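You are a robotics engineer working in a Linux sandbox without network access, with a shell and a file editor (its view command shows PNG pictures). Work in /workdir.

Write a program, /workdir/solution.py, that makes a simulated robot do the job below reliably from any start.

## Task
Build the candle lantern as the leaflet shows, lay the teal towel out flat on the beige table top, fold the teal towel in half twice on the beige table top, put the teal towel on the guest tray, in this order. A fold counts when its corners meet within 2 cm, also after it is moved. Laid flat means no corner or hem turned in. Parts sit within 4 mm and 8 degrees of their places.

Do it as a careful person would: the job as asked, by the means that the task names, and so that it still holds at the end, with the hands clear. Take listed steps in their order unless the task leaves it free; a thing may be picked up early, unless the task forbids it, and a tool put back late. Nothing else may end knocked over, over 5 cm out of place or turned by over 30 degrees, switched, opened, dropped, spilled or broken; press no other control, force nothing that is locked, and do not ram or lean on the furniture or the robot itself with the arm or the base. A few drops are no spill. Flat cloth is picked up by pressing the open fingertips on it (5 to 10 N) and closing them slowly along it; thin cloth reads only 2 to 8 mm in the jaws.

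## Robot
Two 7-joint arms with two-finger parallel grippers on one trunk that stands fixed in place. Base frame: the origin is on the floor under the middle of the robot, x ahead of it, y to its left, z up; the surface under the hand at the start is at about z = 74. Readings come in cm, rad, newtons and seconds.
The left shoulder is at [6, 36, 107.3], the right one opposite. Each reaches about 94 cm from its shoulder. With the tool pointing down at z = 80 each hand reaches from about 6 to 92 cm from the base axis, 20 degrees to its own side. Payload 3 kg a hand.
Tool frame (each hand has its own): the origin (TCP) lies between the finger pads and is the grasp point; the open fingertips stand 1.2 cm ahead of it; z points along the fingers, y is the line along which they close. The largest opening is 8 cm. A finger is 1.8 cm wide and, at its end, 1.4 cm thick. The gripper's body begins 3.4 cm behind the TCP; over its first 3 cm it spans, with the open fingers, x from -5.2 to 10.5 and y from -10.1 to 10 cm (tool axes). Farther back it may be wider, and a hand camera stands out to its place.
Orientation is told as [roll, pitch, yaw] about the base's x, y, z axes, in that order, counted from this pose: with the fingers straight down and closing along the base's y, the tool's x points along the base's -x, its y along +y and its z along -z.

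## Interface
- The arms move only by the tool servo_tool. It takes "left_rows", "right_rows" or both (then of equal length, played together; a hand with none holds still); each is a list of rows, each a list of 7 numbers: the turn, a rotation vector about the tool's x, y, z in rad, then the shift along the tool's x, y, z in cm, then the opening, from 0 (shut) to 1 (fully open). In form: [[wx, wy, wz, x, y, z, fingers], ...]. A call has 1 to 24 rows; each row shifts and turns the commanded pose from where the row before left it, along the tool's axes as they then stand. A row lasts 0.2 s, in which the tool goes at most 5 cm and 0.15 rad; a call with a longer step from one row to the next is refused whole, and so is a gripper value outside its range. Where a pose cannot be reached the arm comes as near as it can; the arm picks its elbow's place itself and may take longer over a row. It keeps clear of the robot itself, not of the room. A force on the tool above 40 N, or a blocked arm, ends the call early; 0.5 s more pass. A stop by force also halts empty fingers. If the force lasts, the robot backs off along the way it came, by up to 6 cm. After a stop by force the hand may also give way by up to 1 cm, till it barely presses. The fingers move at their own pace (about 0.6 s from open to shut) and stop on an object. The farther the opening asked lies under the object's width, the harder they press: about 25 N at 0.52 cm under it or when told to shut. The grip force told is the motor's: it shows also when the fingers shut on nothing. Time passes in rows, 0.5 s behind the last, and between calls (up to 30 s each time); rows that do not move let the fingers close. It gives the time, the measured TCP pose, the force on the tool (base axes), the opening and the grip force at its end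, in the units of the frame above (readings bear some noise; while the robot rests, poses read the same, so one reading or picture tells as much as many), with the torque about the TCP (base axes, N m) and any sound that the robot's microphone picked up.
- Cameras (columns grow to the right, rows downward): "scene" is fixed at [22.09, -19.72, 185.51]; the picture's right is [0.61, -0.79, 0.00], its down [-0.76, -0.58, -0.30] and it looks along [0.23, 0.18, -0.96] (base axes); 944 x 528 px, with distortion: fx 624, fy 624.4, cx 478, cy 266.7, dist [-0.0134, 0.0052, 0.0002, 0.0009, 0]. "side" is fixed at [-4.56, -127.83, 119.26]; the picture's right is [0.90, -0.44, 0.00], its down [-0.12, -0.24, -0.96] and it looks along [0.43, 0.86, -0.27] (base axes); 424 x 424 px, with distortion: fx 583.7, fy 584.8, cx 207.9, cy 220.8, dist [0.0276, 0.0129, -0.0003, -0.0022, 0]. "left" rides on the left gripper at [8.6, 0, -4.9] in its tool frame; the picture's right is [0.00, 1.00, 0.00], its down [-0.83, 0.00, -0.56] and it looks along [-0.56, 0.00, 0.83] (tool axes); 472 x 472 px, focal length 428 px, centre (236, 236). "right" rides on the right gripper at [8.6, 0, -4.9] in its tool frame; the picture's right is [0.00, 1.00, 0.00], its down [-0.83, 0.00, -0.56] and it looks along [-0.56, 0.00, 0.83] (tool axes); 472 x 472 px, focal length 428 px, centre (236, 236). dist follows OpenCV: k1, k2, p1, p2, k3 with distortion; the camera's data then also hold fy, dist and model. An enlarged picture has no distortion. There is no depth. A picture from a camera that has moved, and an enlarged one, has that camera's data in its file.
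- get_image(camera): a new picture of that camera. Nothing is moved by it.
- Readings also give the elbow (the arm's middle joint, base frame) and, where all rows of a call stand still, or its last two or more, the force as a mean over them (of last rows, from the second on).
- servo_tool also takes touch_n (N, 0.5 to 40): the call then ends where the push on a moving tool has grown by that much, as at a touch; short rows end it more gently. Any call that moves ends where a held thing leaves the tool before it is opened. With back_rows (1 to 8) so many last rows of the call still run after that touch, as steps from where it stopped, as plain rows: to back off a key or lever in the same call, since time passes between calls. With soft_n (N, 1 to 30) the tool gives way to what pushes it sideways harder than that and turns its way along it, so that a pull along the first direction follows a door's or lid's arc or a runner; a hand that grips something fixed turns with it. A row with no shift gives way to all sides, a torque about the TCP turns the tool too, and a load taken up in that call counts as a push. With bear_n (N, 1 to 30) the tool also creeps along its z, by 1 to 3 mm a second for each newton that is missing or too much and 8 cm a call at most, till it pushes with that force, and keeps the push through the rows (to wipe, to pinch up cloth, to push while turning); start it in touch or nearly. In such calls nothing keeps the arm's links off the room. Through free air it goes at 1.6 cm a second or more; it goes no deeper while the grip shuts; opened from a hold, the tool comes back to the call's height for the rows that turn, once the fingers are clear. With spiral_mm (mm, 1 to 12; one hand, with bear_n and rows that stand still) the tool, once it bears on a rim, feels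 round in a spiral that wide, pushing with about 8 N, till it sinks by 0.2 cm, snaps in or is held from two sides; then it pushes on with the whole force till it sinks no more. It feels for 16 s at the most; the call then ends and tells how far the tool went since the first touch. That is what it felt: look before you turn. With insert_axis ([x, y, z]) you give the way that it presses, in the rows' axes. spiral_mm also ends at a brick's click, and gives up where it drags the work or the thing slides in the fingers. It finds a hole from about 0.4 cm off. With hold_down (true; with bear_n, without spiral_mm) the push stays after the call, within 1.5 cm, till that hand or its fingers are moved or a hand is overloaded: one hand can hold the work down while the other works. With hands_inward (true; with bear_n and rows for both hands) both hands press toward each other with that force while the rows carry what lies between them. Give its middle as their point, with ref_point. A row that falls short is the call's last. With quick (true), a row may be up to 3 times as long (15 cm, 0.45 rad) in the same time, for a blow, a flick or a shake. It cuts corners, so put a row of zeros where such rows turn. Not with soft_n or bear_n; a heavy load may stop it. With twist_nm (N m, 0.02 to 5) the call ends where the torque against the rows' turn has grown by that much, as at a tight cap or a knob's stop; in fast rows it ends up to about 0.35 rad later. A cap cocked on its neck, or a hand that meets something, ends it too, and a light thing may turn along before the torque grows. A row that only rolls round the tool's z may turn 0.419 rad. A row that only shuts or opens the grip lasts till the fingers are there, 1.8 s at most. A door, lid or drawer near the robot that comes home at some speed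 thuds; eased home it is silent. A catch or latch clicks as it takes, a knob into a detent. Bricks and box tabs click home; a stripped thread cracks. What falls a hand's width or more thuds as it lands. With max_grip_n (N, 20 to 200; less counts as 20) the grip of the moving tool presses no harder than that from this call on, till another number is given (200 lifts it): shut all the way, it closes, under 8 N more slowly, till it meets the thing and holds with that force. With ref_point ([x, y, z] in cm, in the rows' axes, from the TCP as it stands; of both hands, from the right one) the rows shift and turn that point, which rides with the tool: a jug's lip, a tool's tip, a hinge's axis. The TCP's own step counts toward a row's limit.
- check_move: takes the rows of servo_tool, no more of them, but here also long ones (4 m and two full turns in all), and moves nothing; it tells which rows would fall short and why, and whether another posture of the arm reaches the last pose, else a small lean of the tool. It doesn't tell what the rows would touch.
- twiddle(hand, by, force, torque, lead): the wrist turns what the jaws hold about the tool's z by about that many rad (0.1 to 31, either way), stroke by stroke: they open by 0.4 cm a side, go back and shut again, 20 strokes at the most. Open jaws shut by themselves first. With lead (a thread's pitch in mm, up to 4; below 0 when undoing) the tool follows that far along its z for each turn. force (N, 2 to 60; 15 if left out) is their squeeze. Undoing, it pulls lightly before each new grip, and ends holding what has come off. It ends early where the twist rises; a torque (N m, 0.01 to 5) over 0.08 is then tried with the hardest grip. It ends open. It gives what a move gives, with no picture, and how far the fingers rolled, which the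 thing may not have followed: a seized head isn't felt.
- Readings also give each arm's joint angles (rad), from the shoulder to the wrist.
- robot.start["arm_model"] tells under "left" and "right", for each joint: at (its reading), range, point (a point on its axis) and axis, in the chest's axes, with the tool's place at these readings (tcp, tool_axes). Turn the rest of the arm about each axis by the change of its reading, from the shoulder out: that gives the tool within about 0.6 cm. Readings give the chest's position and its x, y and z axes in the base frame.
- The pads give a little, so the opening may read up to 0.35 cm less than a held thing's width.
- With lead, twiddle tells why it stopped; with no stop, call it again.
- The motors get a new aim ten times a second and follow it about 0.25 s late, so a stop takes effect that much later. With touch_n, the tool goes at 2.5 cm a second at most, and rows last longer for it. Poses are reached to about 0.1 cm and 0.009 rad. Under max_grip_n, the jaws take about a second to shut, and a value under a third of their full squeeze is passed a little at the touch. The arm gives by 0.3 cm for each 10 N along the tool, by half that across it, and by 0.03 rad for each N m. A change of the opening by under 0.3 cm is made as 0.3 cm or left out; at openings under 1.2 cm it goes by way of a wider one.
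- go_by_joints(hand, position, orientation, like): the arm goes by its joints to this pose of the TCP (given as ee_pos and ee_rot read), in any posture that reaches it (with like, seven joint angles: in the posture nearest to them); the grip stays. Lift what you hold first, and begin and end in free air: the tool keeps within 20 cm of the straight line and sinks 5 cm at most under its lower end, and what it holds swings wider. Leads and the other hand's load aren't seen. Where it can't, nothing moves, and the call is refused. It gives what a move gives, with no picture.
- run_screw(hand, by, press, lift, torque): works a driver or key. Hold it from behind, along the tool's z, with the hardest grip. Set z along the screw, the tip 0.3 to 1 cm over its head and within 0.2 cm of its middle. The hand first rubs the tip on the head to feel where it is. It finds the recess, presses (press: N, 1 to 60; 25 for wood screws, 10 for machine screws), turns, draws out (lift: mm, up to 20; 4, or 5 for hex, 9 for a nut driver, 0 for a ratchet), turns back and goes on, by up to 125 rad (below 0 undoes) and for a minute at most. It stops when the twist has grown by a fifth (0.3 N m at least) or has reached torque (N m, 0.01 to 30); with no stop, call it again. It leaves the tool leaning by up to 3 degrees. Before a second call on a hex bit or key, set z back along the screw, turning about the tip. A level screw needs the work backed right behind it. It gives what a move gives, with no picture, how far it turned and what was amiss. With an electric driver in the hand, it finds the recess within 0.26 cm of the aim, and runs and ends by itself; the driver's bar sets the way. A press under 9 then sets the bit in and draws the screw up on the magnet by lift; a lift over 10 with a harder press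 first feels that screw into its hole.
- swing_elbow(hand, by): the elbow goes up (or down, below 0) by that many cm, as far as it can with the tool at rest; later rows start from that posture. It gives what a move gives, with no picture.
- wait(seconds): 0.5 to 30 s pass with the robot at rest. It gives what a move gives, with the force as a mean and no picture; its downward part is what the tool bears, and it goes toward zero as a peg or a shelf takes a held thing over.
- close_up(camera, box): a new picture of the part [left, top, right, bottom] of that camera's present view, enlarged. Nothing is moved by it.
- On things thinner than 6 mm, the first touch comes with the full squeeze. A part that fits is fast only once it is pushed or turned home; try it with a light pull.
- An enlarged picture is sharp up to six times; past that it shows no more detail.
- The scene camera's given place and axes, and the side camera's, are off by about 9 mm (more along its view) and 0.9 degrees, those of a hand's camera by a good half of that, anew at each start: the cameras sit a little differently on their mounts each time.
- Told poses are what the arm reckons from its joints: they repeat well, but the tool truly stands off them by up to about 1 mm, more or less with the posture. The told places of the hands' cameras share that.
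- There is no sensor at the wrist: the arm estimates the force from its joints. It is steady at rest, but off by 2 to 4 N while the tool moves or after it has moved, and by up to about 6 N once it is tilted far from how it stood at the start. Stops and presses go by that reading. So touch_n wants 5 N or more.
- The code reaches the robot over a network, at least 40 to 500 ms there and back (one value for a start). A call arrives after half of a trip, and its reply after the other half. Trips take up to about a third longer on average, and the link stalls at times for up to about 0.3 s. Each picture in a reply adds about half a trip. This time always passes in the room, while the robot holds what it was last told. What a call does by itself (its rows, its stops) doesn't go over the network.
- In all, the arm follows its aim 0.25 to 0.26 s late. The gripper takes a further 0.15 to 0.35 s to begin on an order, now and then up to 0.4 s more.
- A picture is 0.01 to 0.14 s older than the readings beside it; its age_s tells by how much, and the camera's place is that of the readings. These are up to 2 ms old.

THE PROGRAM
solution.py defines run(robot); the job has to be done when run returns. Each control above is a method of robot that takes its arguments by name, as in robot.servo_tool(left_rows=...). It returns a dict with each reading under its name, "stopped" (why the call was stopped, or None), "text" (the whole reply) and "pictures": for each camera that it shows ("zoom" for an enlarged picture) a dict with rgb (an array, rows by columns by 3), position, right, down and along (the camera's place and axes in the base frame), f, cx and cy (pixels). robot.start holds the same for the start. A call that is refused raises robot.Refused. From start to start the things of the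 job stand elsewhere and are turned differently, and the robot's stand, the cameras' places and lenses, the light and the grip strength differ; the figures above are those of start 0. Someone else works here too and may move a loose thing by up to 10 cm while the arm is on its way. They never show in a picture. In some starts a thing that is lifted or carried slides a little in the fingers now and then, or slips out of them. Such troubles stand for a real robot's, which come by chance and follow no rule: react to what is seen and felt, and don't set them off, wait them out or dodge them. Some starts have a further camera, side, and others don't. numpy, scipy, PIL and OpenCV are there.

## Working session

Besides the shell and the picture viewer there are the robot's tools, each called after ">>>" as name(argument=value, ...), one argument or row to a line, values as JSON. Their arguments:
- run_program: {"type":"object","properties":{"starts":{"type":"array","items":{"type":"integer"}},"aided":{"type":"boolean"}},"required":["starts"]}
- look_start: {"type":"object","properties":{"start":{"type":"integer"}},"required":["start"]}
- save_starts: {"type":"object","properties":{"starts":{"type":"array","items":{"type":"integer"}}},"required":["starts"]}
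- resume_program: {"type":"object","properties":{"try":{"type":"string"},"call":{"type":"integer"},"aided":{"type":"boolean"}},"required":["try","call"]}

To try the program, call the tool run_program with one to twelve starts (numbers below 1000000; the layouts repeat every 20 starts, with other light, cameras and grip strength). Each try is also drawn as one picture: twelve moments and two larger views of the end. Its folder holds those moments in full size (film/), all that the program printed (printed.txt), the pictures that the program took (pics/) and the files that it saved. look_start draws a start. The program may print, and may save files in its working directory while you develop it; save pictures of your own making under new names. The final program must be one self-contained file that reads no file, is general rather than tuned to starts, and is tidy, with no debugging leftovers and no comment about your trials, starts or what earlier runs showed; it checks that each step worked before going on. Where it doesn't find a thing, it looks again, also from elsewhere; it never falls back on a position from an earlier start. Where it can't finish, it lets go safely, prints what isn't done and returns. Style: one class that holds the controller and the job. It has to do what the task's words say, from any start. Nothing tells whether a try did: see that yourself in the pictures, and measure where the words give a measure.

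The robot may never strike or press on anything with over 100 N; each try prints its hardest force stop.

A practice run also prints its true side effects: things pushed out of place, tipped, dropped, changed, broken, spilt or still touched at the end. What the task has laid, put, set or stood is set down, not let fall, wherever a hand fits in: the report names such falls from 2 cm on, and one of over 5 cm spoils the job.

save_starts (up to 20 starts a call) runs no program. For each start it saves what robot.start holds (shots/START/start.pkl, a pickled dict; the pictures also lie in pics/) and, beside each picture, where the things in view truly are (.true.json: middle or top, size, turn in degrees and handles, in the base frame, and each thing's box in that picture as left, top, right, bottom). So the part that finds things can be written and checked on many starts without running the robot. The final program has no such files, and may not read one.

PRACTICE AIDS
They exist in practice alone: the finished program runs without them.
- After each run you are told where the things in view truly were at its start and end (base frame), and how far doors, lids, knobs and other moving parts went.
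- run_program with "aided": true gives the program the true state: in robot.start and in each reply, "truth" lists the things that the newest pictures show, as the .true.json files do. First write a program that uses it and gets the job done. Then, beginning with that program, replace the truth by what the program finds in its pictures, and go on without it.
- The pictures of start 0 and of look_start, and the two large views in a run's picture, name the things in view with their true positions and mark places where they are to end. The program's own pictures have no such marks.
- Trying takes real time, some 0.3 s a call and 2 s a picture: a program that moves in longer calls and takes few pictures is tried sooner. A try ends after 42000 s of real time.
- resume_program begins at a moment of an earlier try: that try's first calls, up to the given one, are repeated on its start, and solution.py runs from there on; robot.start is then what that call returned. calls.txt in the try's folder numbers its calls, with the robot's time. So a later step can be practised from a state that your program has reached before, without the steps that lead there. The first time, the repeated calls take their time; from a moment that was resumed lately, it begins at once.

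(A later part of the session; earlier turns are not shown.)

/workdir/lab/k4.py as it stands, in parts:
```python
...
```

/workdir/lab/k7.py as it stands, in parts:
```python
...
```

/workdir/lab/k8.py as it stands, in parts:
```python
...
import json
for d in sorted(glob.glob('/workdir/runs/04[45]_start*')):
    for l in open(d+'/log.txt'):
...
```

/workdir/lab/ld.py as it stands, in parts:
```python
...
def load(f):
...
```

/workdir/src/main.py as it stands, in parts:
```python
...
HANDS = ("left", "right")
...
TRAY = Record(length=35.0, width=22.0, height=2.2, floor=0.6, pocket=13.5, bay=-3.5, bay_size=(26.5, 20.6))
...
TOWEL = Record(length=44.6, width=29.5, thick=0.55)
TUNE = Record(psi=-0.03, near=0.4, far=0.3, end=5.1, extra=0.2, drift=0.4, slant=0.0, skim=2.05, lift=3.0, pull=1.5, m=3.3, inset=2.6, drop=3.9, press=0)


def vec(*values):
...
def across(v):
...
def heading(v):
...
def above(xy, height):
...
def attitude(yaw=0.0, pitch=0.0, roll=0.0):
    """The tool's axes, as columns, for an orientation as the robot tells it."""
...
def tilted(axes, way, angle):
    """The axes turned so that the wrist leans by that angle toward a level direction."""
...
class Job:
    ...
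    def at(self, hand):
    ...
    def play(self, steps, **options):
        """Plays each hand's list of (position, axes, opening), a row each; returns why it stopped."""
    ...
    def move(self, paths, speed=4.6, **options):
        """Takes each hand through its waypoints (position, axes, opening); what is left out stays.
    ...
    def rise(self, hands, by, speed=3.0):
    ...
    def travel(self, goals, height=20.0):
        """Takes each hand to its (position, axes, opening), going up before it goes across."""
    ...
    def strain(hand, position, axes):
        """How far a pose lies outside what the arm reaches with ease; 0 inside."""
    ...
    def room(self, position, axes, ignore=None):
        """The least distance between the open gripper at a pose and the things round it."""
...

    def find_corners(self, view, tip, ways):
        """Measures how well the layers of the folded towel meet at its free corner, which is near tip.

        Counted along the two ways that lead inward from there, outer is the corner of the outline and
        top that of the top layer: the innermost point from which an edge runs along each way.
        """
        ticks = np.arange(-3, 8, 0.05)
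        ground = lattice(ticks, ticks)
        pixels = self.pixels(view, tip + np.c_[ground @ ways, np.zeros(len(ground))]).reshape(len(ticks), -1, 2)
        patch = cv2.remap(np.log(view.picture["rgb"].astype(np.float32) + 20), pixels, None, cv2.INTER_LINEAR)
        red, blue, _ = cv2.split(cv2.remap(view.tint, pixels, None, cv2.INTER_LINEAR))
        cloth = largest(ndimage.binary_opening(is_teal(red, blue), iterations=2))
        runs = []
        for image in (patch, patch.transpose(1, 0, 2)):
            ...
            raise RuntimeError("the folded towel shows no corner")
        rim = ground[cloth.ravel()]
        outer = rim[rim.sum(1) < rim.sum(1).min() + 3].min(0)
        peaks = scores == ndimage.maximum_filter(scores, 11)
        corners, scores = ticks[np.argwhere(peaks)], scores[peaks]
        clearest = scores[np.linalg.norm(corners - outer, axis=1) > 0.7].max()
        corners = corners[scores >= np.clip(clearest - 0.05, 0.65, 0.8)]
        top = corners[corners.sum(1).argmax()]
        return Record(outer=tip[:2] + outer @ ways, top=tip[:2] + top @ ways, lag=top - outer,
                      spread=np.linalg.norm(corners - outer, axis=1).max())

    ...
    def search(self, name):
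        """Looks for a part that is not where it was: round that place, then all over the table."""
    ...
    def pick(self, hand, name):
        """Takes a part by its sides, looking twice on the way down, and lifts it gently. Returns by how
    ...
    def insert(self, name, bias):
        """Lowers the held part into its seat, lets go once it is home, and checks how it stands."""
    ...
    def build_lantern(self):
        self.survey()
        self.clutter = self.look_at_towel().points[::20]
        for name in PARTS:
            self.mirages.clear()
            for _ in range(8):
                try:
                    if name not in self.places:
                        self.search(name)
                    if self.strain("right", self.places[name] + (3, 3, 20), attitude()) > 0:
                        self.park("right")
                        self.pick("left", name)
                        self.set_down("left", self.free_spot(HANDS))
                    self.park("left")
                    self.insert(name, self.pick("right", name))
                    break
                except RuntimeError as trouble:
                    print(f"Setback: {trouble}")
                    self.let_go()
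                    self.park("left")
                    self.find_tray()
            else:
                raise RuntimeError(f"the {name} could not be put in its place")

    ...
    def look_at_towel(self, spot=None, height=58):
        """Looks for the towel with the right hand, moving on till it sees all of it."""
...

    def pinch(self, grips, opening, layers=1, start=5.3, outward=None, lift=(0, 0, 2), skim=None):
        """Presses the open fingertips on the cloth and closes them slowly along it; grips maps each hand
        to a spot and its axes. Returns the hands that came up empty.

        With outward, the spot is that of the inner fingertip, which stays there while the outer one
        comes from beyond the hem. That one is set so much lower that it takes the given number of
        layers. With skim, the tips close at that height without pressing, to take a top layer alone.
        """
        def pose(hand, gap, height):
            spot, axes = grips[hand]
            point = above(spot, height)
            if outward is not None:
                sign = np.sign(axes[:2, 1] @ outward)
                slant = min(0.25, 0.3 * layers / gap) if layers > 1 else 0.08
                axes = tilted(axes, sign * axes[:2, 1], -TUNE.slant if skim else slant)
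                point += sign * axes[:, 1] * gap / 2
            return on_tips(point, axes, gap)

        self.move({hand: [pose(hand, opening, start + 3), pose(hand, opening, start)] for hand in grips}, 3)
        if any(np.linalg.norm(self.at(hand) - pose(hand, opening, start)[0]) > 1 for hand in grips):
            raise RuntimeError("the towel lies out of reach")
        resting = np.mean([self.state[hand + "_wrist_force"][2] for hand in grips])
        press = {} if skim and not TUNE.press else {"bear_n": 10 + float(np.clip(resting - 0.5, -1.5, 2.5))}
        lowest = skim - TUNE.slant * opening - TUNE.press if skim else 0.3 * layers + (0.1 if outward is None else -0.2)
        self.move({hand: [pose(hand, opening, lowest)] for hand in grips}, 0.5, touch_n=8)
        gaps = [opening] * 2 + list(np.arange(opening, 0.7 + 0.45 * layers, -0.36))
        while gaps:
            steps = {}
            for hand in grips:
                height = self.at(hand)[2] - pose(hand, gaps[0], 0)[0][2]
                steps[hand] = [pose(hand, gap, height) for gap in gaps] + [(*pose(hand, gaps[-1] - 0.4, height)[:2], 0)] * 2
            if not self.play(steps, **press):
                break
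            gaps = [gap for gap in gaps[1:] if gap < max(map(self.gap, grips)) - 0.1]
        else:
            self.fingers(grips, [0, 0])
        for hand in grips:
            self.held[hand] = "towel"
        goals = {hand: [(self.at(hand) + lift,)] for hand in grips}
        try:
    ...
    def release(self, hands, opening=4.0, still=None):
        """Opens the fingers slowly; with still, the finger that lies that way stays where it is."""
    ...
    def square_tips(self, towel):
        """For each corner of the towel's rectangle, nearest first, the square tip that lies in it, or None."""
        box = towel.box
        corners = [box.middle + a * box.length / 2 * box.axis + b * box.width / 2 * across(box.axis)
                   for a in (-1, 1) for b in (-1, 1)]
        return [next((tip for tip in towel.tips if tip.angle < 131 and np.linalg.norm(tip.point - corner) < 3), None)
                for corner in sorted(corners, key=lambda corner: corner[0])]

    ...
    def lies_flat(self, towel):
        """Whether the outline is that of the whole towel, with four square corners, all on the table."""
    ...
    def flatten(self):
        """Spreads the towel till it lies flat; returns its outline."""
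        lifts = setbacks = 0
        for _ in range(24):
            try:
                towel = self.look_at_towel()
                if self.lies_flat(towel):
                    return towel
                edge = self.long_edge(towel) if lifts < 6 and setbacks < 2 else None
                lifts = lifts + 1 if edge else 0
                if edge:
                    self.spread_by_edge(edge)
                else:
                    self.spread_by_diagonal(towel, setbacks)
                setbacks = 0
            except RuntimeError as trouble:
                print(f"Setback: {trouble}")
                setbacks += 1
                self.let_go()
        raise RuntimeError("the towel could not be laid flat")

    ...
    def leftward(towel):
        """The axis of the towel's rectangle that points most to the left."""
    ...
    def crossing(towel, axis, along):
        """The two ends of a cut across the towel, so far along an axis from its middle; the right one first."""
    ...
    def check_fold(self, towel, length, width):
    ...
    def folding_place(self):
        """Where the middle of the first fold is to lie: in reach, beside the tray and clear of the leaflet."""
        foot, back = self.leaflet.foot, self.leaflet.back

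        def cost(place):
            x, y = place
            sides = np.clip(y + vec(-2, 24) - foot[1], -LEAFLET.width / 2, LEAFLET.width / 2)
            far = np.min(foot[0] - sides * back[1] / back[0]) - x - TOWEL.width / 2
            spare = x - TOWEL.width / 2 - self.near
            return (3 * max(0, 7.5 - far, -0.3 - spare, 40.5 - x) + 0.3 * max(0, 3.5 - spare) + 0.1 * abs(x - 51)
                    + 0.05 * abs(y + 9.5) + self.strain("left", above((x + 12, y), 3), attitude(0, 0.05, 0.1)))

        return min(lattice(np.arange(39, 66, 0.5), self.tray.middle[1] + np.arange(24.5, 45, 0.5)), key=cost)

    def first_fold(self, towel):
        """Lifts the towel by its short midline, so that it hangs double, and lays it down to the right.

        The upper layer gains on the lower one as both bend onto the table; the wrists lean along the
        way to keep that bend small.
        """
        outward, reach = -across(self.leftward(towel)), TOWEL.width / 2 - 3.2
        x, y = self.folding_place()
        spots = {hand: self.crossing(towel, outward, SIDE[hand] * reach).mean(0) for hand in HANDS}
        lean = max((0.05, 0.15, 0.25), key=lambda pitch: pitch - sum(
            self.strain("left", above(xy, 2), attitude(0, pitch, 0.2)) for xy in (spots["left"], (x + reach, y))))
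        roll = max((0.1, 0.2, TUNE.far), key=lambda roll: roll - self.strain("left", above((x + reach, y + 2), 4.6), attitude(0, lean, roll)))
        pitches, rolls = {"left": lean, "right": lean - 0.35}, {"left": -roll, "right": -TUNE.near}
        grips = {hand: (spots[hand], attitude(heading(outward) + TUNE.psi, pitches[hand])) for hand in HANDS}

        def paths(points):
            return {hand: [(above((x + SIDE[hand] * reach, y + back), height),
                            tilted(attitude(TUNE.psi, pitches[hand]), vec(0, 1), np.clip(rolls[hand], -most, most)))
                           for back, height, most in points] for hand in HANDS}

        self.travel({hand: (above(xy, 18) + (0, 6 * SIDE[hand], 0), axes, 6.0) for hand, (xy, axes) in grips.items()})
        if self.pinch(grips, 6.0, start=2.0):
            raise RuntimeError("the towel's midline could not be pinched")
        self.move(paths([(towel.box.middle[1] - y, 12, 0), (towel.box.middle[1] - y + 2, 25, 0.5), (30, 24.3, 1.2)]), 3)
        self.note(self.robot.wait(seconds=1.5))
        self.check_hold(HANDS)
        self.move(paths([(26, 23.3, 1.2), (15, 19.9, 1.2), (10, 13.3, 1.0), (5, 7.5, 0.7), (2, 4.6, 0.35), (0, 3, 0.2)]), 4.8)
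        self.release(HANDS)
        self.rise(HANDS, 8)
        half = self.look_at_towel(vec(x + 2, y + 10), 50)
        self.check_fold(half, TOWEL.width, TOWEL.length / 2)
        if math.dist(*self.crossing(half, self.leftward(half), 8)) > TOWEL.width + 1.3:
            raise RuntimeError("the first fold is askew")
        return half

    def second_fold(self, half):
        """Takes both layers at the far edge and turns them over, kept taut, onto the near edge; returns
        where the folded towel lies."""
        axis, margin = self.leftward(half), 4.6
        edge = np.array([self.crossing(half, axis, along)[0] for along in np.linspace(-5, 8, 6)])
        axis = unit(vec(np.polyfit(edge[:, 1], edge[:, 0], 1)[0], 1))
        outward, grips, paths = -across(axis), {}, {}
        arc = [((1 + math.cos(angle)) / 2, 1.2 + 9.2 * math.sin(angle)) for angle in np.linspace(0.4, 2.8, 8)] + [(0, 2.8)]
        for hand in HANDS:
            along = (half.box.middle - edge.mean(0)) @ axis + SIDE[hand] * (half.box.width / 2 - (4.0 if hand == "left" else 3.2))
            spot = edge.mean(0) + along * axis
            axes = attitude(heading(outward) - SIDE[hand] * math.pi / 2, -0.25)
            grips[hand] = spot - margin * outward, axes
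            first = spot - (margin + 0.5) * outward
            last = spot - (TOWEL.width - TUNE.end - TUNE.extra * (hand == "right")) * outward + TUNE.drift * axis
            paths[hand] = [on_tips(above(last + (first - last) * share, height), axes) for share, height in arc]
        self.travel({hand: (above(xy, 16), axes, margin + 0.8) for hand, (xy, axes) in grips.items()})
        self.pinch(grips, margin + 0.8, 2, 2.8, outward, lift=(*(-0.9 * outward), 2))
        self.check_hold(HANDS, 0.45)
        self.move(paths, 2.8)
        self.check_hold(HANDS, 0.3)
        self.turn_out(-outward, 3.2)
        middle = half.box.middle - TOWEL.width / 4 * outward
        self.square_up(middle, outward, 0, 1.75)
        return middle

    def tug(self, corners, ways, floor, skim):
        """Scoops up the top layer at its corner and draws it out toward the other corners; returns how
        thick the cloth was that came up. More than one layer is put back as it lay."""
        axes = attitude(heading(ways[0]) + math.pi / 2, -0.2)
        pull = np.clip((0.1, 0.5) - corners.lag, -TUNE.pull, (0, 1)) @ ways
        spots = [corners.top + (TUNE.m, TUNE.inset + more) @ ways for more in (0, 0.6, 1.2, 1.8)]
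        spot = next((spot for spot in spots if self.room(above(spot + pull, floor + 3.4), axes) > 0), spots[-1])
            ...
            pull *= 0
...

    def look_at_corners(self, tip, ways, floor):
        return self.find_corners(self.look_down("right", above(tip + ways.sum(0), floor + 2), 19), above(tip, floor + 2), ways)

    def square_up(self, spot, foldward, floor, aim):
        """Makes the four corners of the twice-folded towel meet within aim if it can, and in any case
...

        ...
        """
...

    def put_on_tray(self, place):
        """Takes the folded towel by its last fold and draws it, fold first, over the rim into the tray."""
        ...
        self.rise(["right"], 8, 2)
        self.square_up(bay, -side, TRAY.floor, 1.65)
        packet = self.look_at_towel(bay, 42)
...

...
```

```bash
cd /workdir && python3 - <<'E'
import glob,re,numpy as np
for d in sorted(glob.glob('runs/04[345]_start*')):
    L=open(d+'/log.txt').read().splitlines()
    for i,l in enumerate(L):
        if ' lies_flat' in l:
            p=L[i-1]; m=re.search(r'area (\d+) (\S+)x(\S+) ',p)
            if not m or int(m[1])<1200: continue
            K=np.array([list(map(float,x.split())) for x in re.findall(r'\[([-\d. ]+)\]',p.split(' T ')[1])])
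            e=sorted(np.linalg.norm(K[a,:2]-K[b,:2]) for a in range(4) for b in range(a))
            ang=re.findall(r'\](\d+)',p.split('tips')[1].split(')')[0])
            print(d[-3:],'ACC' if 'True' in l else 'rej',m[1],m[2],m[3],'true',np.round(e[:4],1),'zmax',K[:,2].max(),p.split('open')[-1],ang[:5])
E
```

```text
102 ACC 1302 44.8 30.2 true [29.2 29.6 43.9 44.7] zmax 0.9  1.0 ['100', '106', '110', '111']
103 ACC 1309 44.9 30.3 true [29.5 29.5 43.5 44.7] zmax 1.0  1.0 ['105', '112', '112', '114']
103 ACC 1290 44.8 30.4 true [29.  29.6 43.6 44.7] zmax 1.0  0.99 ['98', '106', '107', '113']
104 rej 1260 45.2 30.5 true [28.5 29.6 42.7 44.4] zmax 1.4  0.97 ['103', '108', '108', '112']
104 rej 1258 45.4 30.3 true [28.6 29.3 42.9 44.4] zmax 1.4  0.97 ['103', '108', '113', '115']
104 ACC 1269 44.8 30.4 true [29.  29.4 43.  44.5] zmax 1.5  0.98 ['97', '105', '108', '110']
105 ACC 1276 44.8 30.2 true [28.9 29.3 43.4 44.5] zmax 1.0  0.98 ['105', '106', '114', '115']
105 rej 1269 44.7 29.9 true [28.8 28.9 42.7 44.7] zmax 0.6  0.98 ['105', '109', '114', '117']
105 ACC 1286 44.7 30.3 true [29.1 29.2 43.8 44.2] zmax 1.2  0.98 ['97', '105', '113', '121']
106 ACC 1282 44.8 30.4 true [28.5 29.5 43.4 44.5] zmax 1.4  0.99 ['89', '107', '108', '108']
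106 rej 1264 44.4 30.5 true [27.8 29.3 43.  44.4] zmax 0.6  0.97 ['103', '108', '114', '117']
106 ACC 1295 44.6 30.4 true [28.9 29.5 43.3 44.6] zmax 0.6  1.0 ['105', '111', '116', '120']
107 rej 1208 44.8 31.1 true [29.3 29.4 39.2 44.6] zmax 0.5  0.93 ['97', '102', '109', '115', '155']
107 ACC 1302 45.0 30.3 true [28.9 29.5 43.9 44.5] zmax 1.1  1.0 ['100', '102', '105', '109']
107 rej 1264 44.7 30.9 true [28.6 29.4 42.6 44.7] zmax 0.4  0.97 ['103', '110', '113', '115']
107 ACC 1294 44.8 30.4 true [29.2 29.3 43.6 44.8] zmax 0.4  1.0 ['109', '111', '112', '123']
110 ACC 1287 44.8 30.2 true [29.2 29.5 43.7 44.6] zmax 1.1  0.99 ['106', '108', '111', '113']
113 rej 1257 44.3 30.6 true [27.8 29.9 42.8 44.6] zmax 0.5  0.96 ['105', '108', '112', '114']
113 rej 1222 44.2 30.1 true [26.2 28.8 43.  44.4] zmax 0.6  0.94 ['108', '115', '117', '119', '152']
113 ACC 1281 44.6 30.3 true [29.  29.3 42.8 44.7] zmax 0.5  0.98 ['105', '109', '111', '111']
114 ACC 1299 45.0 30.3 true [29.4 29.5 43.8 44.7] zmax 1.0  1.0 ['110', '112', '113', '115']
114 ACC 1292 44.7 30.3 true [29.  29.2 43.8 44.6] zmax 1.5  1.0 ['102', '104', '112', '115']
115 ACC 1289 45.0 30.6 true [29.2 29.5 43.7 44.7] zmax 0.6  0.98 ['107', '111', '112', '115']
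119 ACC 1309 45.0 30.0 true [28.6 29.5 43.8 44.6] zmax 1.5  1.0 ['104', '106', '108', '115']
120 rej 1294 44.7 30.3 true [29.2 29.7 43.2 44.3] zmax 0.6  0.99 ['101', '102', '106', '121']
120 ACC 1279 44.8 30.1 true [29.4 29.5 43.2 44.7] zmax 0.5  0.99 ['100', '106', '116', '116']
123 ACC 1293 44.9 30.4 true [29.1 29.7 43.1 44.7] zmax 0.5  0.99 ['106', '108', '109', '115']
128 ACC 1294 44.8 30.6 true [28.7 29.9 43.2 44.5] zmax 1.2  1.0 ['105', '108', '109', '113']
129 ACC 1306 44.9 30.2 true [29.4 29.4 43.8 44.7] zmax 1.0  1.0 ['108', '108', '114', '118']
131 rej 1260 44.6 30.2 true [22.8 29.6 39.4 43.4] zmax 7.4  0.96 ['109', '111', '121', '143', '151']
131 ACC 1269 44.9 30.1 true [27.6 29.4 41.3 43.6] zmax 5.7  0.97 ['76', '108', '116', '119']
133 ACC 1275 44.9 30.6 true [28.6 29.4 42.9 44.6] zmax 1.0  0.98 ['101', '108', '111', '115']
134 ACC 1285 44.8 30.3 true [28.8 29.3 43.2 44.8] zmax 0.8  0.99 ['100', '112', '116', '118']
135 rej 1202 44.9 30.1 true [28.1 29.4 42.9 44.8] zmax 2.4  0.93 ['74', '97', '112', '115']
135 rej 1216 45.0 30.3 true [29.  29.7 43.  44.8] zmax 2.2  0.94 ['83', '106', '110', '116']
135 rej 1221 44.8 30.1 true [29.1 29.3 43.1 44.8] zmax 2.1  0.94 ['91', '105', '114', '115']
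135 rej 1231 44.8 30.4 true [29.3 29.5 42.9 44.9] zmax 1.0  0.94 ['106', '106', '111', '115']
135 rej 1242 45.0 30.4 true [29.4 29.6 43.1 44.9] zmax 0.8  0.95 ['100', '108', '108', '109']
135 rej 1229 45.0 30.4 true [29.4 29.6 42.8 44.9] zmax 0.3  0.96 ['97', '105', '111', '114']
138 ACC 1288 44.9 30.4 true [29.4 29.5 43.3 44.7] zmax 0.7  0.99 ['103', '108', '108', '116']
141 ACC 1293 45.1 30.2 true [28.2 29.5 43.9 44.8] zmax 1.2  0.99 ['101', '108', '109', '115']
141 rej 1248 44.4 30.7 true [26.9 29.7 42.9 44.4] zmax 0.6  0.97 ['100', '108', '108', '113']
141 ACC 1283 44.8 30.5 true [29.1 29.1 42.9 44.7] zmax 0.7  0.98 ['106', '107', '110', '113']
142 ACC 1318 45.1 30.4 true [29.3 29.5 44.  44.6] zmax 0.8  1.0 ['107', '108', '110', '115']
143 ACC 1306 44.8 30.1 true [29.2 29.5 43.9 44.9] zmax 1.0  1.0 ['103', '108', '115', '115']
143 ACC 1308 44.9 30.1 true [29.4 29.5 43.9 44.7] zmax 0.8  1.0 ['100', '103', '115', '115']
144 ACC 1309 44.8 30.3 true [29.2 29.6 44.3 44.4] zmax 1.2  0.99 ['104', '108', '112', '114']
144 rej 1312 44.9 30.2 true [29.3 29.5 43.5 44.6] zmax 1.3  1.0 ['109', '110', '110', '113']
144 ACC 1291 44.8 30.3 true [29.4 29.6 43.6 44.8] zmax 0.9  1.0 ['103', '104', '112', '116']
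145 rej 1268 44.7 30.7 true [29.1 29.6 42.2 44.4] zmax 1.1  0.97 ['104', '108', '114', '114']
145 ACC 1284 44.8 30.2 true [29.1 29.4 43.7 44.7] zmax 1.1  1.0 ['103', '108', '109', '110']
145 rej 1253 44.5 30.5 true [28.2 29.7 42.5 44.8] zmax 0.9  0.96 ['102', '108', '108', '110']
145 ACC 1271 44.8 30.2 true [29.1 29.1 43.1 44.8] zmax 0.4  0.98 ['101', '113', '114', '115']
147 ACC 1293 44.8 30.4 true [29.1 29.4 43.9 44.9] zmax 1.2  0.99 ['97', '104', '108', '118']
148 ACC 1309 45.0 30.2 true [29.2 29.5 44.  44.4] zmax 1.4  1.0 ['108', '108', '109', '112']
148 rej 1247 44.6 30.2 true [26.1 29.4 43.6 44.3] zmax 1.5  0.96 ['102', '108', '112', '112']
148 ACC 1275 44.8 30.0 true [28.3 29.4 42.7 44.5] zmax 1.5  0.97 ['103', '108', '111', '115']
151 ACC 1293 44.8 30.2 true [28.9 29.6 43.5 44.8] zmax 1.0  0.99 ['100', '106', '109', '110']
153 rej 1236 44.5 31.0 true [28.6 29.2 41.5 44.5] zmax 0.9  0.95 ['97', '103', '110', '116']
153 ACC 1284 44.6 30.3 true [29.2 29.2 42.9 44.7] zmax 0.9  0.99 ['107', '107', '110', '122']
154 rej 1246 44.8 30.9 true [27.9 29.5 42.4 44.6] zmax 1.2  0.95 ['103', '103', '104', '105']
154 ACC 1296 44.8 30.4 true [29.3 29.5 43.6 44.7] zmax 0.8  0.99 ['108', '108', '115', '115']
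154 rej 1249 44.6 30.6 true [27.8 29.6 42.5 44.7] zmax 0.7  0.96 ['99', '105', '108', '110']
154 ACC 1303 45.0 30.4 true [29.1 29.7 43.9 44.9] zmax 0.6  0.99 ['104', '108', '111', '116']
156 rej 1266 44.4 30.5 true [27.3 29.7 42.8 44.1] zmax 1.6  0.97 ['108', '108', '112', '130']
156 rej 1265 44.9 30.4 true [28.2 29.3 43.  44.8] zmax 1.1  0.99 ['100', '112', '115', '121']
156 ACC 1276 44.9 30.3 true [28.7 29.1 43.2 44.8] zmax 1.5  0.98 ['96', '110', '114', '122']
156 ACC 1299 44.8 30.3 true [29.2 29.6 44.  44.8] zmax 1.6  1.0 ['97', '101', '105', '110']
159 ACC 1282 44.7 30.2 true [28.8 29.5 43.7 44.5] zmax 1.1  0.99 ['101', '106', '112', '115']
159 rej 1240 44.5 30.1 true [21.8 29.2 40.1 43.2] zmax 1.0  0.95 ['107', '115', '121', '139', '152']
159 ACC 1283 44.8 30.1 true [29.1 29.2 43.5 44.8] zmax 0.3  0.99 ['109', '110', '110', '115']
159 ACC 1292 45.0 30.1 true [28.9 29.2 43.7 44.9] zmax 1.6  0.99 ['103', '105', '107', '109']
```

```bash
cd /workdir && cp src/main.py src/main_v7.py && cd lab && cat > k9.py <<'E'
from ld import *
import json,inspect,textwrap
src=textwrap.dedent(inspect.getsource(Job.find_corners)).replace("return Record(outer","return Record(all=corners-outer,outer")
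ns={}; exec(src,vars(M),ns); Job.find_corners=ns['find_corners']
out=[]
for d in sorted(glob.glob('/workdir/runs/04[45]_start*')):
    for l in open(d+'/log.txt'):
        if l.startswith('DATA') and '"meas"' in l:
            r=json.loads(l[5:]); L=np.array(r['K'])[r['O']][:,:2]; f=glob.glob(d+f"/p{r['v']:03d}_*")
            if 'tip' not in r or not f: continue
            j,v,_=load(f[0]); u=np.array(r['u']); ways=np.array([u,-across(u)])
            try: c=j.find_corners(v,above(r['tip'],r['floor']+2),ways)
            except RuntimeError: continue
            D=max(np.linalg.norm(a-b) for a in L for b in L); P=np.vstack([c.all,[0,0]]); pw=max(np.linalg.norm(a-b) for a in P for b in P)
            out.append((d[-3:],r['v'],r['floor'],D,c.spread,pw,c.lag,c.all))
pickle.dump(out,open('meas.pkl','wb'))
A=np.array([o[2:6] for o in out])
for fl in (0,0.6):
    B=A[(A[:,0]==fl)&(A[:,2]<3)]
    for k,n in((2,'spread'),(3,'pair')): e=B[:,1]-B[:,k]; print(fl,n,len(B),e.mean().round(2),e.std().round(2),np.sort(e)[-5:].round(1),np.sort(e)[:3].round(1))
for o in out:
    if o[5]-o[4]>0.1 and o[4]<2.2: print(o[:3],np.round(o[3:6],1),o[7].round(1).tolist())
E
python3 k9.py
```

```text
0 spread 62 0.06 0.27 [0.5 0.6 0.7 0.8 0.9] [-0.7 -0.4 -0.3]
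0 pair 62 0.06 0.27 [0.5 0.6 0.7 0.8 0.9] [-0.7 -0.4 -0.3]
0.6 spread 58 0.27 0.32 [0.8 0.8 0.9 1.  1. ] [-0.3 -0.3 -0.3]
0.6 pair 58 0.24 0.3 [0.7 0.7 0.8 0.9 1. ] [-0.3 -0.3 -0.3]
```

```bash
cd /workdir/lab && python3 - <<'E'
import pickle,numpy as np
out=[o for o in pickle.load(open('meas.pkl','rb')) if o[4]<2.6 and not (o[0]=='141')]
D=np.array([o[3] for o in out]); S=np.array([o[4] for o in out]); lag=np.array([o[6] for o in out]); fl=np.array([o[2] for o in out])
print(len(D),'base',(D-S).mean().round(2),(D-S).std().round(2))
res=[]
for a in np.arange(-.4,.8,.1):
  for b in np.arange(.4,1.8,.1):
    E=np.maximum(S,np.hypot(lag[:,0]-a,b-lag[:,1])); res.append(((D-E).std(),a,b,(D-E).mean(),(D-E)[fl>0].mean(),np.sort(D-E)[-4:].round(1)))
for r in sorted(res,key=lambda r:r[0])[:6]: print(np.round(r[:5],2),r[5])
for o in sorted(out,key=lambda o:o[4]):
    if o[4]<1.75: print(o[0],o[1],'T' if o[2] else ' ',f'D{o[3]:.1f} s{o[4]:.2f}',o[6].round(1),f'E{max(o[4],np.hypot(o[6][0],1.1-o[6][1])):.2f}')
E
```

```text
105 base 0.14 0.3
[ 0.24  0.1   1.6  -0.14 -0.14] [0.4 0.4 0.7 0.9]
[ 0.24 -0.    1.4  -0.11 -0.09] [0.4 0.4 0.7 0.9]
[ 0.24 -0.    1.5  -0.15 -0.15] [0.4 0.4 0.7 0.9]
[ 0.24  0.1   1.5  -0.09 -0.08] [0.5 0.5 0.8 0.9]
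[ 0.24  0.2   1.7  -0.14 -0.14] [0.4 0.5 0.7 0.9]
[ 0.24 -0.1   1.4  -0.18 -0.17] [0.4 0.4 0.7 0.8]
144 81 T D1.1 s0.72 [0.6 0.3] E1.03
148 85 T D1.5 s1.00 [0.9 0.3] E1.24
154 78 T D1.4 s1.02 [1.  0.2] E1.35
143 90 T D1.8 s1.04 [1.  0.3] E1.28
156 103 T D1.9 s1.11 [1.  0.3] E1.29
144 80 T D1.2 s1.15 [1.1 0.1] E1.52
133 82 T D1.1 s1.17 [1.  0.6] E1.17
147 63 T D1.7 s1.22 [1.2 0.2] E1.50
151 66 T D1.4 s1.31 [1.3 0.1] E1.61
147 58   D1.2 s1.32 [1.  0.8] E1.32
153 81 T D1.9 s1.32 [1.3 0.2] E1.55
156 71   D2.0 s1.32 [1.3 0.2] E1.55
145 62 T D1.8 s1.40 [1.4 0. ] E1.78
147 65 T D1.6 s1.41 [1.3 0.4] E1.52
156 104 T D2.0 s1.41 [1.4 0.2] E1.66
153 75   D1.7 s1.42 [1.4 0.2] E1.64
133 76   D1.6 s1.44 [1.3 0.5] E1.48
138 61 T D1.6 s1.45 [1.1 0.7] E1.45
145 56   D1.4 s1.46 [1.4 0.4] E1.57
145 86 T D1.6 s1.47 [1.4 0.2] E1.68
138 57   D1.7 s1.49 [1.4 0.5] E1.52
145 80   D1.7 s1.50 [1.5 0. ] E1.83
133 77   D1.6 s1.50 [1.4 0.4] E1.61
145 61 T D1.6 s1.51 [1.5 0.2] E1.75
148 83 T D2.0 s1.51 [1.5 0.2] E1.75
156 98   D1.5 s1.52 [1.2 0.7] E1.52
151 58   D1.5 s1.53 [1.5 0.3] E1.70
148 84 T D2.1 s1.55 [1.5 0. ] E1.90
147 62 T D1.6 s1.56 [1.5 0.2] E1.79
133 80 T D1.6 s1.58 [1.5 0.3] E1.74
143 88 T D2.6 s1.59 [1.5 0.3] E1.72
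154 73   D1.6 s1.59 [1.5 0.3] E1.72
145 85 T D2.0 s1.60 [1.6 0. ] E1.91
143 84   D2.4 s1.62 [1.6 0.2] E1.81
156 77 T D1.9 s1.63 [1.6 0.3] E1.79
154 97   D1.6 s1.63 [1.5 0.6] E1.63
142 63 T D2.0 s1.65 [1.6 0. ] E1.98
151 62 T D2.0 s1.65 [1.6 0. ] E1.98
128 62   D1.9 s1.66 [1.6 0.4] E1.73
145 79   D1.6 s1.66 [1.5 0.6] E1.66
145 84 T D1.8 s1.66 [1.6 0.2] E1.88
156 76 T D2.4 s1.66 [1.6 0.2] E1.88
148 78   D2.1 s1.68 [1.6 0.3] E1.83
153 79 T D1.7 s1.68 [1.6 0.3] E1.83
142 57   D1.6 s1.70 [1.6 0.4] E1.79
138 56   D1.9 s1.73 [1.7 0.3] E1.88
138 62 T D1.6 s1.73 [1.6 0.6] E1.73
```

```bash
cd /workdir && python3 - <<'E'
p='src/main.py'; s=open(p).read()
def rep(a,b,n=1):
    global s
    assert s.count(a)==n,(s.count(a),a)
    s=s.replace(a,b)
rep('''TUNE = Record(psi=-0.03, near=0.4, far=0.3, end=5.1, extra=0.2, drift=0.4, slant=0.0, skim=2.05, lift=3.0, pull=1.5, m=3.3, inset=2.6, drop=3.9, press=0)
''','')
# corners
rep('''        top that of the top layer: the innermost point from which an edge runs along each way.
        """''','''        top that of the top layer: the innermost point from which an edge runs along each way. spread
        allows for the bottom layer, which the first fold leaves hidden a little inward along the second way.
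        """''')
rep('''        return Record(outer=tip[:2] + outer @ ways, top=tip[:2] + top @ ways, lag=top - outer,
                      spread=np.linalg.norm(corners - outer, axis=1).max())''',
'''        spread = max(np.linalg.norm(corners - outer, axis=1).max(), math.dist(top, outer + (0, 1.3)))
        return Record(outer=tip[:2] + outer @ ways, top=tip[:2] + top @ ways, lag=top - outer, spread=spread)''')
# pinch
rep('lift=(0, 0, 2), skim=None):','lift=(0, 0, 2), base=0.0):')
rep('''        layers. With skim, the tips close at that height without pressing, to take a top layer alone.
''','''        layers; it is set higher instead where the layer lies on other cloth, which reaches up to base.
''')
rep('''                slant = min(0.25, 0.3 * layers / gap) if layers > 1 else 0.08
                axes = tilted(axes, sign * axes[:2, 1], -TUNE.slant if skim else slant)
''','''                slant = min(0.25, 0.3 * layers / gap) if layers > 1 else -0.05 if base else 0.05
                axes = tilted(axes, sign * axes[:2, 1], slant)
''')
rep('''        press = {} if skim and not TUNE.press else {"bear_n": 10 + float(np.clip(resting - 0.5, -1.5, 2.5))}
        lowest = skim - TUNE.slant * opening - TUNE.press if skim else 0.3 * layers + (0.1 if outward is None else -0.2)
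''','''        press = 10 + float(np.clip(resting - 0.5, -1.5, 2.5))
        lowest = base + 0.3 * layers + (0.1 if outward is None else -0.2)
''')
rep('if not self.play(steps, **press):','if not self.play(steps, bear_n=press):')
# flat
rep('if tip.angle < 131 and np.linalg.norm(tip.point - corner) < 3), None)','if 84 < tip.angle < 131 and math.dist(tip.point, corner) < 3), None)')
rep('''                if self.lies_flat(towel):
                    return towel
''','''                if self.lies_flat(towel):
                    print(f"The towel lies flat, {towel.box.length:.1f} by {towel.box.width:.1f} cm.")
                    return towel
''')
# place
rep('''        """Where the middle of the first fold is to lie: in reach, beside the tray and clear of the leaflet."""''',
'''        """Where the middle of the first fold is to lie: in reach, beside the tray and clear of the leaflet.
        The left hand must end the second fold well away from its shoulder, or its elbow swings out."""''')
rep('''            return (3 * max(0, 7.5 - far, -0.3 - spare, 40.5 - x) + 0.3 * max(0, 3.5 - spare) + 0.1 * abs(x - 51)
                    + 0.05 * abs(y + 9.5) + self.strain("left", above((x + 12, y), 3), attitude(0, 0.05, 0.1)))
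''','''            awkward = (self.strain("left", above((x + 12, y), 3), attitude(0, 0.05, 0.1))
                       + max(0, 37.5 - math.dist((x - 9, y + 18), (6, 36))))
            return (3 * max(0, 7.5 - far, -0.3 - spare, 40.5 - x) + 0.3 * max(0, 3.5 - spare) + awkward
                    + 0.1 * abs(x - 51) + 0.05 * abs(y + 9.5))
''')
# first fold
rep('''        outward, reach = -across(self.leftward(towel)), TOWEL.width / 2 - 3.2
''','''        outward, reach, twist = -across(self.leftward(towel)), TOWEL.width / 2 - 3.2, -0.035
''')
rep('''        roll = max((0.1, 0.2, TUNE.far), key=lambda roll: roll - self.strain("left", above((x + reach, y + 2), 4.6), attitude(0, lean, roll)))
        pitches, rolls = {"left": lean, "right": lean - 0.35}, {"left": -roll, "right": -TUNE.near}
        grips = {hand: (spots[hand], attitude(heading(outward) + TUNE.psi, pitches[hand])) for hand in HANDS}
''','''        roll = max((0.1, 0.2, 0.33), key=lambda roll: roll - self.strain(
            "left", above((x + reach, y + 2), 4.6), attitude(0, lean, roll)))
        pitches, rolls = {"left": lean, "right": lean - 0.35}, {"left": -roll, "right": -0.38}
        grips = {hand: (spots[hand], attitude(heading(outward) + twist, pitches[hand])) for hand in HANDS}
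''')
rep('tilted(attitude(TUNE.psi, pitches[hand])','tilted(attitude(twist, pitches[hand])')
rep('''        if math.dist(*self.crossing(half, self.leftward(half), 8)) > TOWEL.width + 1.3:
''','''        if max(math.dist(*self.crossing(half, self.leftward(half), 8)), half.box.length - 1.4) > TOWEL.width + 0.85:
''')
# second fold
rep('''            last = spot - (TOWEL.width - TUNE.end - TUNE.extra * (hand == "right")) * outward + TUNE.drift * axis
''','''            last = spot - (TOWEL.width - (5.15 if hand == "left" else 5.65)) * outward + 0.33 * axis
''')
rep('self.square_up(middle, outward, 0, 1.75)','self.square_up(middle, outward, 0)')
rep('self.square_up(bay, -side, TRAY.floor, 1.65)','self.square_up(bay, -side, TRAY.floor)')
a=s.index('    def tug('); b=s.index('    def look_at_corners')
s=s[:a]+'''    def tug(self, corners, ways, floor):
        """Scoops up the top layer at its corner and draws it out toward the other corners."""
        axes = attitude(heading(ways[0]) + math.pi / 2, -0.2)
        pull = np.clip((0.1, 0.8) - corners.lag, -2.1, (0, 1)) @ ways
        spots = [corners.top + (2.6, inset) @ ways for inset in (2.6, 3.2, 3.8, 4.4)]
        spot = next((spot for spot in spots if self.room(above(spot + pull, floor + 3.4), axes) > 0), spots[-1])
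        self.travel({"right": (above(spot - 2 * ways[0], 14), axes, 3.1)})
        if not self.pinch({"right": (spot, axes)}, 3.1, 1, floor + 4.5, -ways[0], (0, 0, 2.6), floor + 0.8):
            start = self.at("right")
            self.move({"right": [(start + (*(0.6 * pull), 0),), (above(start[:2] + pull, floor + 3.7),)]}, 0.9)
        self.release(["right"], 3.9, ways[0])
        self.rise(["right"], 6, 2)

'''+s[b:]
a=s.index('    def square_up('); b=s.index('    def put_on_tray')
s=s[:a]+'''    def square_up(self, spot, foldward, floor):
        """Makes the four corners of the twice-folded towel meet, the better the fewer tugs it takes.
        The last fold lies toward foldward; floor is the height of what the towel lies on.

        The top layer goes round the others at that fold, and so falls short of them.
        """
        packet = self.look_at_towel(spot, 42)
        self.check_fold(packet, TOWEL.length / 2, TOWEL.width / 2)
        inward = across(packet.box.axis) * np.sign(across(packet.box.axis) @ foldward)
        ways = np.array([inward, -across(inward)])
        corners = self.look_at_corners(packet.box.middle - vec(packet.box.width, packet.box.length) / 2 @ ways, ways, floor)
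        for aim in np.linspace(1.55, 1.9, 7):
            if not aim < corners.spread < 3.6:
                break
            self.tug(corners, ways, floor)
            corners = self.look_at_corners(corners.outer, ways, floor)
        if corners.spread > 1.95:
            raise RuntimeError(f"the towel's corners lie {corners.spread:.1f} cm apart")
        print(f"The folded towel's corners meet within {corners.spread:.1f} cm.")

'''+s[b:]
rep('''                    self.insert(name, self.pick("right", name))
''','''                    self.insert(name, self.pick("right", name))
                    print(f"The {name} stands in its seat.")
''')
open(p,'w').write(s)
E
grep -n TUNE src/main.py; cd lab && python3 k7.py | cut -d'|' -f1; cd .. ; awk 'length>125{print FILENAME":"NR": "length}' src/main.py; python3 -m pyflakes src/main.py 2>&1 | head; cat tools/mock.py | head -70
```

```text
0 near 28.4 wall 51 tray [ 50.1 -48.4] foot [74.8  0.8] back [ 1.   -0.03] place 51.0 -9.4 far 8.7 spare 7.9 
1 near 28.8 wall 57 tray [ 50.  -43.5] foot [71.6  7.6] back [0.97 0.23] place 47.5 -9.5 far 7.7 spare 3.9 
2 near 23.0 wall 62 tray [ 45.1 -38.6] foot [66.   8.8] back [ 0.98 -0.21] place 40.0 -9.6 far 6.9 spare 2.2 
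3 near 38.4 wall 56 tray [ 60.  -43.5] foot [76.4  3.6] back [ 1.   -0.03] place 53.5 -9.5 far 7.7 spare 0.4 
4 near 23.8 wall 67 tray [ 45.  -33.3] foot [69.2 25.6] back [ 0.99 -0.1 ] place 44.5 -8.8 far 7.8 spare 5.9 
5 near 37.4 wall 62 tray [ 60.2 -38.6] foot [80.4 -3.2] back [ 1.   -0.03] place 55.5 -9.5 far 9.9 spare 3.4 
6 near 38.2 wall 62 tray [ 60.3 -38.5] foot [79.2 11.2] back [0.98 0.21] place 56.0 -9.0 far 7.6 spare 3.0 
7 near 33.4 wall 61 tray [ 55.  -38.4] foot [78.  -4.8] back [ 1.   -0.05] place 51.5 -9.4 far 11.4 spare 3.4 
8 near 23.4 wall 66 tray [ 45.  -33.4] foot [68.   8.8] back [ 0.98 -0.21] place 41.5 -8.9 far 7.5 spare 3.4 
9 near 33.2 wall 56 tray [ 54.9 -43.9] foot [70.8 -1.6] back [ 1.   -0.03] place 48.0 -9.4 far 7.8 spare 0.0 
10 near 33.2 wall 52 tray [ 55.  -48.4] foot [74.8 -2.8] back [1.   0.05] place 51.5 -9.4 far 7.7 spare 3.5 
11 near 34.2 wall 66 tray [ 55.1 -33.4] foot [78.8  4.4] back [1.   0.05] place 52.5 -8.9 far 11.0 spare 3.5 
12 near 33.2 wall 61 tray [ 55.1 -38.5] foot [76.8 -8. ] back [0.99 0.1 ] place 51.5 -9.5 far 8.4 spare 3.5 
13 near 42.6 wall 66 tray [ 65.  -33.8] foot [80.8  4.4] back [1.   0.03] place 58.0 -6.3 far 7.7 spare 0.6 
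14 near 41.6 wall 51 tray [ 65.2 -48.3] foot [ 86.8 -10. ] back [ 1.   -0.03] place 59.5 -3.8 far 12.7 spare 3.1 
15 near 38.2 wall 65 tray [ 59.9 -33.5] foot [81.6 -1.6] back [ 0.99 -0.1 ] place 56.5 -8.0 far 9.5 spare 3.5 
16 near 32.2 wall 62 tray [ 55.1 -38.5] foot [77.2 13.6] back [0.99 0.13] place 51.0 -9.5 far 11.3 spare 4.0 
18 near 38.2 wall 51 tray [ 59.8 -48.8] foot [84.  -3.6] back [1.   0.08] place 56.5 -8.3 far 11.2 spare 3.5 
19 near 28.0 wall 55 tray [ 49.8 -43.3] foot [68.   1.2] back [ 0.98 -0.21] place 43.5 -7.3 far 7.5 spare 0.8 
src/main.py:455: 129
src/main.py:622: 134
src/main.py:927: 127
src/main.py:1099: 128
src/main.py:1101: 131
src/main.py:1209: 126
src/main.py:1227: 130
src/main.py:1258: 127
src/main.py:1292: 128
python3.13: No module named pyflakes
# crude kinematic stand-in with a painter's renderer, to catch crashes before a real run
import pickle,json,glob,sys,runpy,os,numpy as np,cv2,math
from scipy.spatial.transform import Rotation as Rot
R0=np.diag([-1.,1.,-1.]); A=lambda *a:np.array(a,float)
class Refused(Exception): pass
PP={'brass candle cup':(2.9,2.2,(150,100,20)),'votive candle':(1.85,5.2,(215,205,180)),'amber glass chimney':(2.6,8.4,(170,90,30))}
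class M:
    Refused=Refused
    def __init__(s,i):
        s.start=pickle.load(open(f'/workdir/shots/{i}/start.pkl','rb')); s.r={k:v for k,v in s.start.items() if k!='pictures'}
        T={t['name']+('_top' if 'top' in t else ''):t for f in glob.glob(f'/workdir/shots/{i}/pics/*.true.json') for t in json.load(open(f))['things']}
        s.cx,s.cy=T['beige table top_top']['top'][:2]; s.leaf=T['leaflet']; s.p={n:A(*T[n]['centre'][:2],74) for n in PP}; s.h={}; s.cloth=set()
        c=A(*T['teal towel']['centre'][:2]); s.tw=c+A((-9,-9),(-3,0),(-11,10),(0,6),(9,10),(8,-10)); s.stage=int(sys.argv[2]) if len(sys.argv)>2 else 0
        s.fail=set(map(int,sys.argv[3:])); s.ng=0
    def pose(s,h): return np.array(s.r[h+'_ee_pos']),Rot.from_euler('xyz',s.r[h+'_ee_rot']).as_matrix()@R0
    def servo_tool(s,**k):
        rel=None; s.r['stopped']=None
        for h in('left','right'):
            p,R=s.pose(h); rows=k.get(h+'_rows') or []; assert len(rows)<=24; json.dumps(k)
            for w in rows:
                q=3 if k.get("quick") else 1; assert np.linalg.norm(w[:3])<=0.15*q and np.linalg.norm(w[3:6])<=5*q and 0<=w[6]<=1,w
                p=p+R@w[3:6]; R=R@Rot.from_rotvec(w[:3]).as_matrix(); g=w[6]*8
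                if h in s.h:
                    n,o=s.h[h]; fl=74+(0 if p[1]>s.cy-22 else {2.9:.6,1.85:1,2.6:.95}[PP[n][0]]); p[2]=max(p[2],fl-o[2]); s.p[n]=p+o
                    if g>2*PP[n][0]: del s.h[h]
                    else: g=2*PP[n][0]
                elif h in s.cloth:
                    if g>2: s.cloth.discard(h); rel=p
                    else: g=1.6
                elif g==0 and s.r[h+'_finger_gap']>0:
                    s.ng+=1; n=min(PP,key=lambda n:np.linalg.norm(s.p[n][:2]-p[:2]))
                    if s.ng in s.fail: pass
                    elif np.linalg.norm(s.p[n][:2]-p[:2])<1 and 'bear_n' not in k: s.h[h]=(n,s.p[n]-p); g=2*PP[n][0]
                    elif p[2]<79: s.cloth.add(h); g=1.6
                s.r[h+'_finger_gap']=round(g,2)
            s.r[h+'_ee_pos']=[round(float(x),2) for x in p]; s.r[h+'_ee_rot']=list(Rot.from_matrix(R@R0).as_euler('xyz'))
        if rel is not None and not s.cloth:
            s.stage+=1; x=rel[0]; y=(s.r['left_ee_pos'][1]+s.r['right_ee_pos'][1])/2; B=lambda x,y,a,b:A((x,y),(x+a,y),(x+a,y+b),(x,y+b))
            s.tw=[0,A((x,y-26.7),(x+24.6,y-10.4),(x+17.7,y),(x+24.6,y+10.4),(x,y+26.7)),B(x-4,y-22.3,29.5,44.6),B(x-3.2,y,29.5,22.5),B(x-4,y-11.2,15.5,22.5),B(x-11,rel[1]-5,22.5,15)][min(s.stage,5)]
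        s.r['t']+=0.5+0.2*len(k.get('left_rows') or k.get('right_rows')); return dict(s.r)
    def swing_elbow(s,**k): return dict(s.r)
    def wait(s,seconds): return dict(s.r)
    def go_by_joints(s,hand,position,orientation,like=None):
        s.r[hand+"_ee_pos"]=list(position); s.r[hand+"_ee_rot"]=list(orientation); return dict(s.r)
    def get_image(s,camera):
        c=dict(s.start['pictures'][camera])
        if camera not in('left','right'): return {'pictures':{camera:c}}
        p,R=s.pose(camera); c.update(position=p+R@[8.6,0,-4.9],right=R@[0,1,0],down=R@[-.828,0,-.561],along=R@[-.561,0,.828]); im=np.full((472,472,3),(110,100,85),np.uint8)
        def poly(P,col):
            d=(np.array(P,float)-c['position'])@np.array([c['right'],c['down'],c['along']]).T; o=[]
            for a,b in zip(d,np.roll(d,-1,0)):
                if a[2]>1: o.append(a)
                if (a[2]>1)!=(b[2]>1): o.append(a+(b-a)*(1-a[2])/(b[2]-a[2]))
            if len(o)>2: o=np.array(o); cv2.fillPoly(im,[np.int32(16*(236+427.6*o[:,:2]/o[:,2:]))],col,cv2.LINE_AA,4)
        box=lambda x,y,a,b,z:[(x-a,y-b,z),(x+a,y-b,z),(x+a,y+b,z),(x-a,y+b,z)]; an=np.linspace(0,6.283,48); disc=lambda q,r:q+np.c_[r*np.cos(an),r*np.sin(an),0*an]
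        poly(box(s.cx,s.cy,35,65,74),(195,160,112)); a=math.radians(s.leaf['yaw']+90); n=A(math.cos(a),math.sin(a),0); t=A(-n[1],n[0],0); F=A(*s.leaf['centre'][:2],74)-9.65*n; U=14*n+A(0,0,26.5)
        poly([F-21*t,F+21*t,F+21*t+U,F-21*t+U],(200,195,180)); poly(box(s.cx-13,s.cy-34.5,17.5,11,76.2),(95,64,47)); poly(disc(A(s.cx+.5,s.cy-34.5,75.55),2.975),(60,40,30))
        poly(np.c_[s.tw,np.full(len(s.tw),74.4)],(100,130,115))
        if s.stage==1: poly(np.c_[[s.tw[0],s.tw[0]+(.3,0),s.tw[3]+(-.3,-1),s.tw[3]+(-.6,-1)],np.full(4,74.8)],(70,95,85))
        for n,(r,H,col) in PP.items():
            for z in np.linspace(0,H,25): poly(disc(s.p[n]+[0,0,z],r),tuple(int(v*.7) for v in col))
            poly(disc(s.p[n]+[0,0,H],r),col)
            if r>2: poly(disc(s.p[n]+[0,0,H],r-.24),tuple(int(v*.6) for v in col))
        c['rgb']=im; return {**({'truth':[{'name':'teal towel','own_corners':[[67.6,22.5,74.3],[38.3,22.3,74.3],[38.6,-22.3,74.3],[68.1,-22,74.3]]}]} if os.environ.get('TRUTH') else {}),'pictures':{camera:c},'stopped':None,'text':''}
os.makedirs('/tmp/mock',exist_ok=True); os.chdir('/tmp/mock'); os.system('rm -f p*.pkl')
runpy.run_path(os.environ.get('SOL','/workdir/solution.py'))['run'](M(int(sys.argv[1])))
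```

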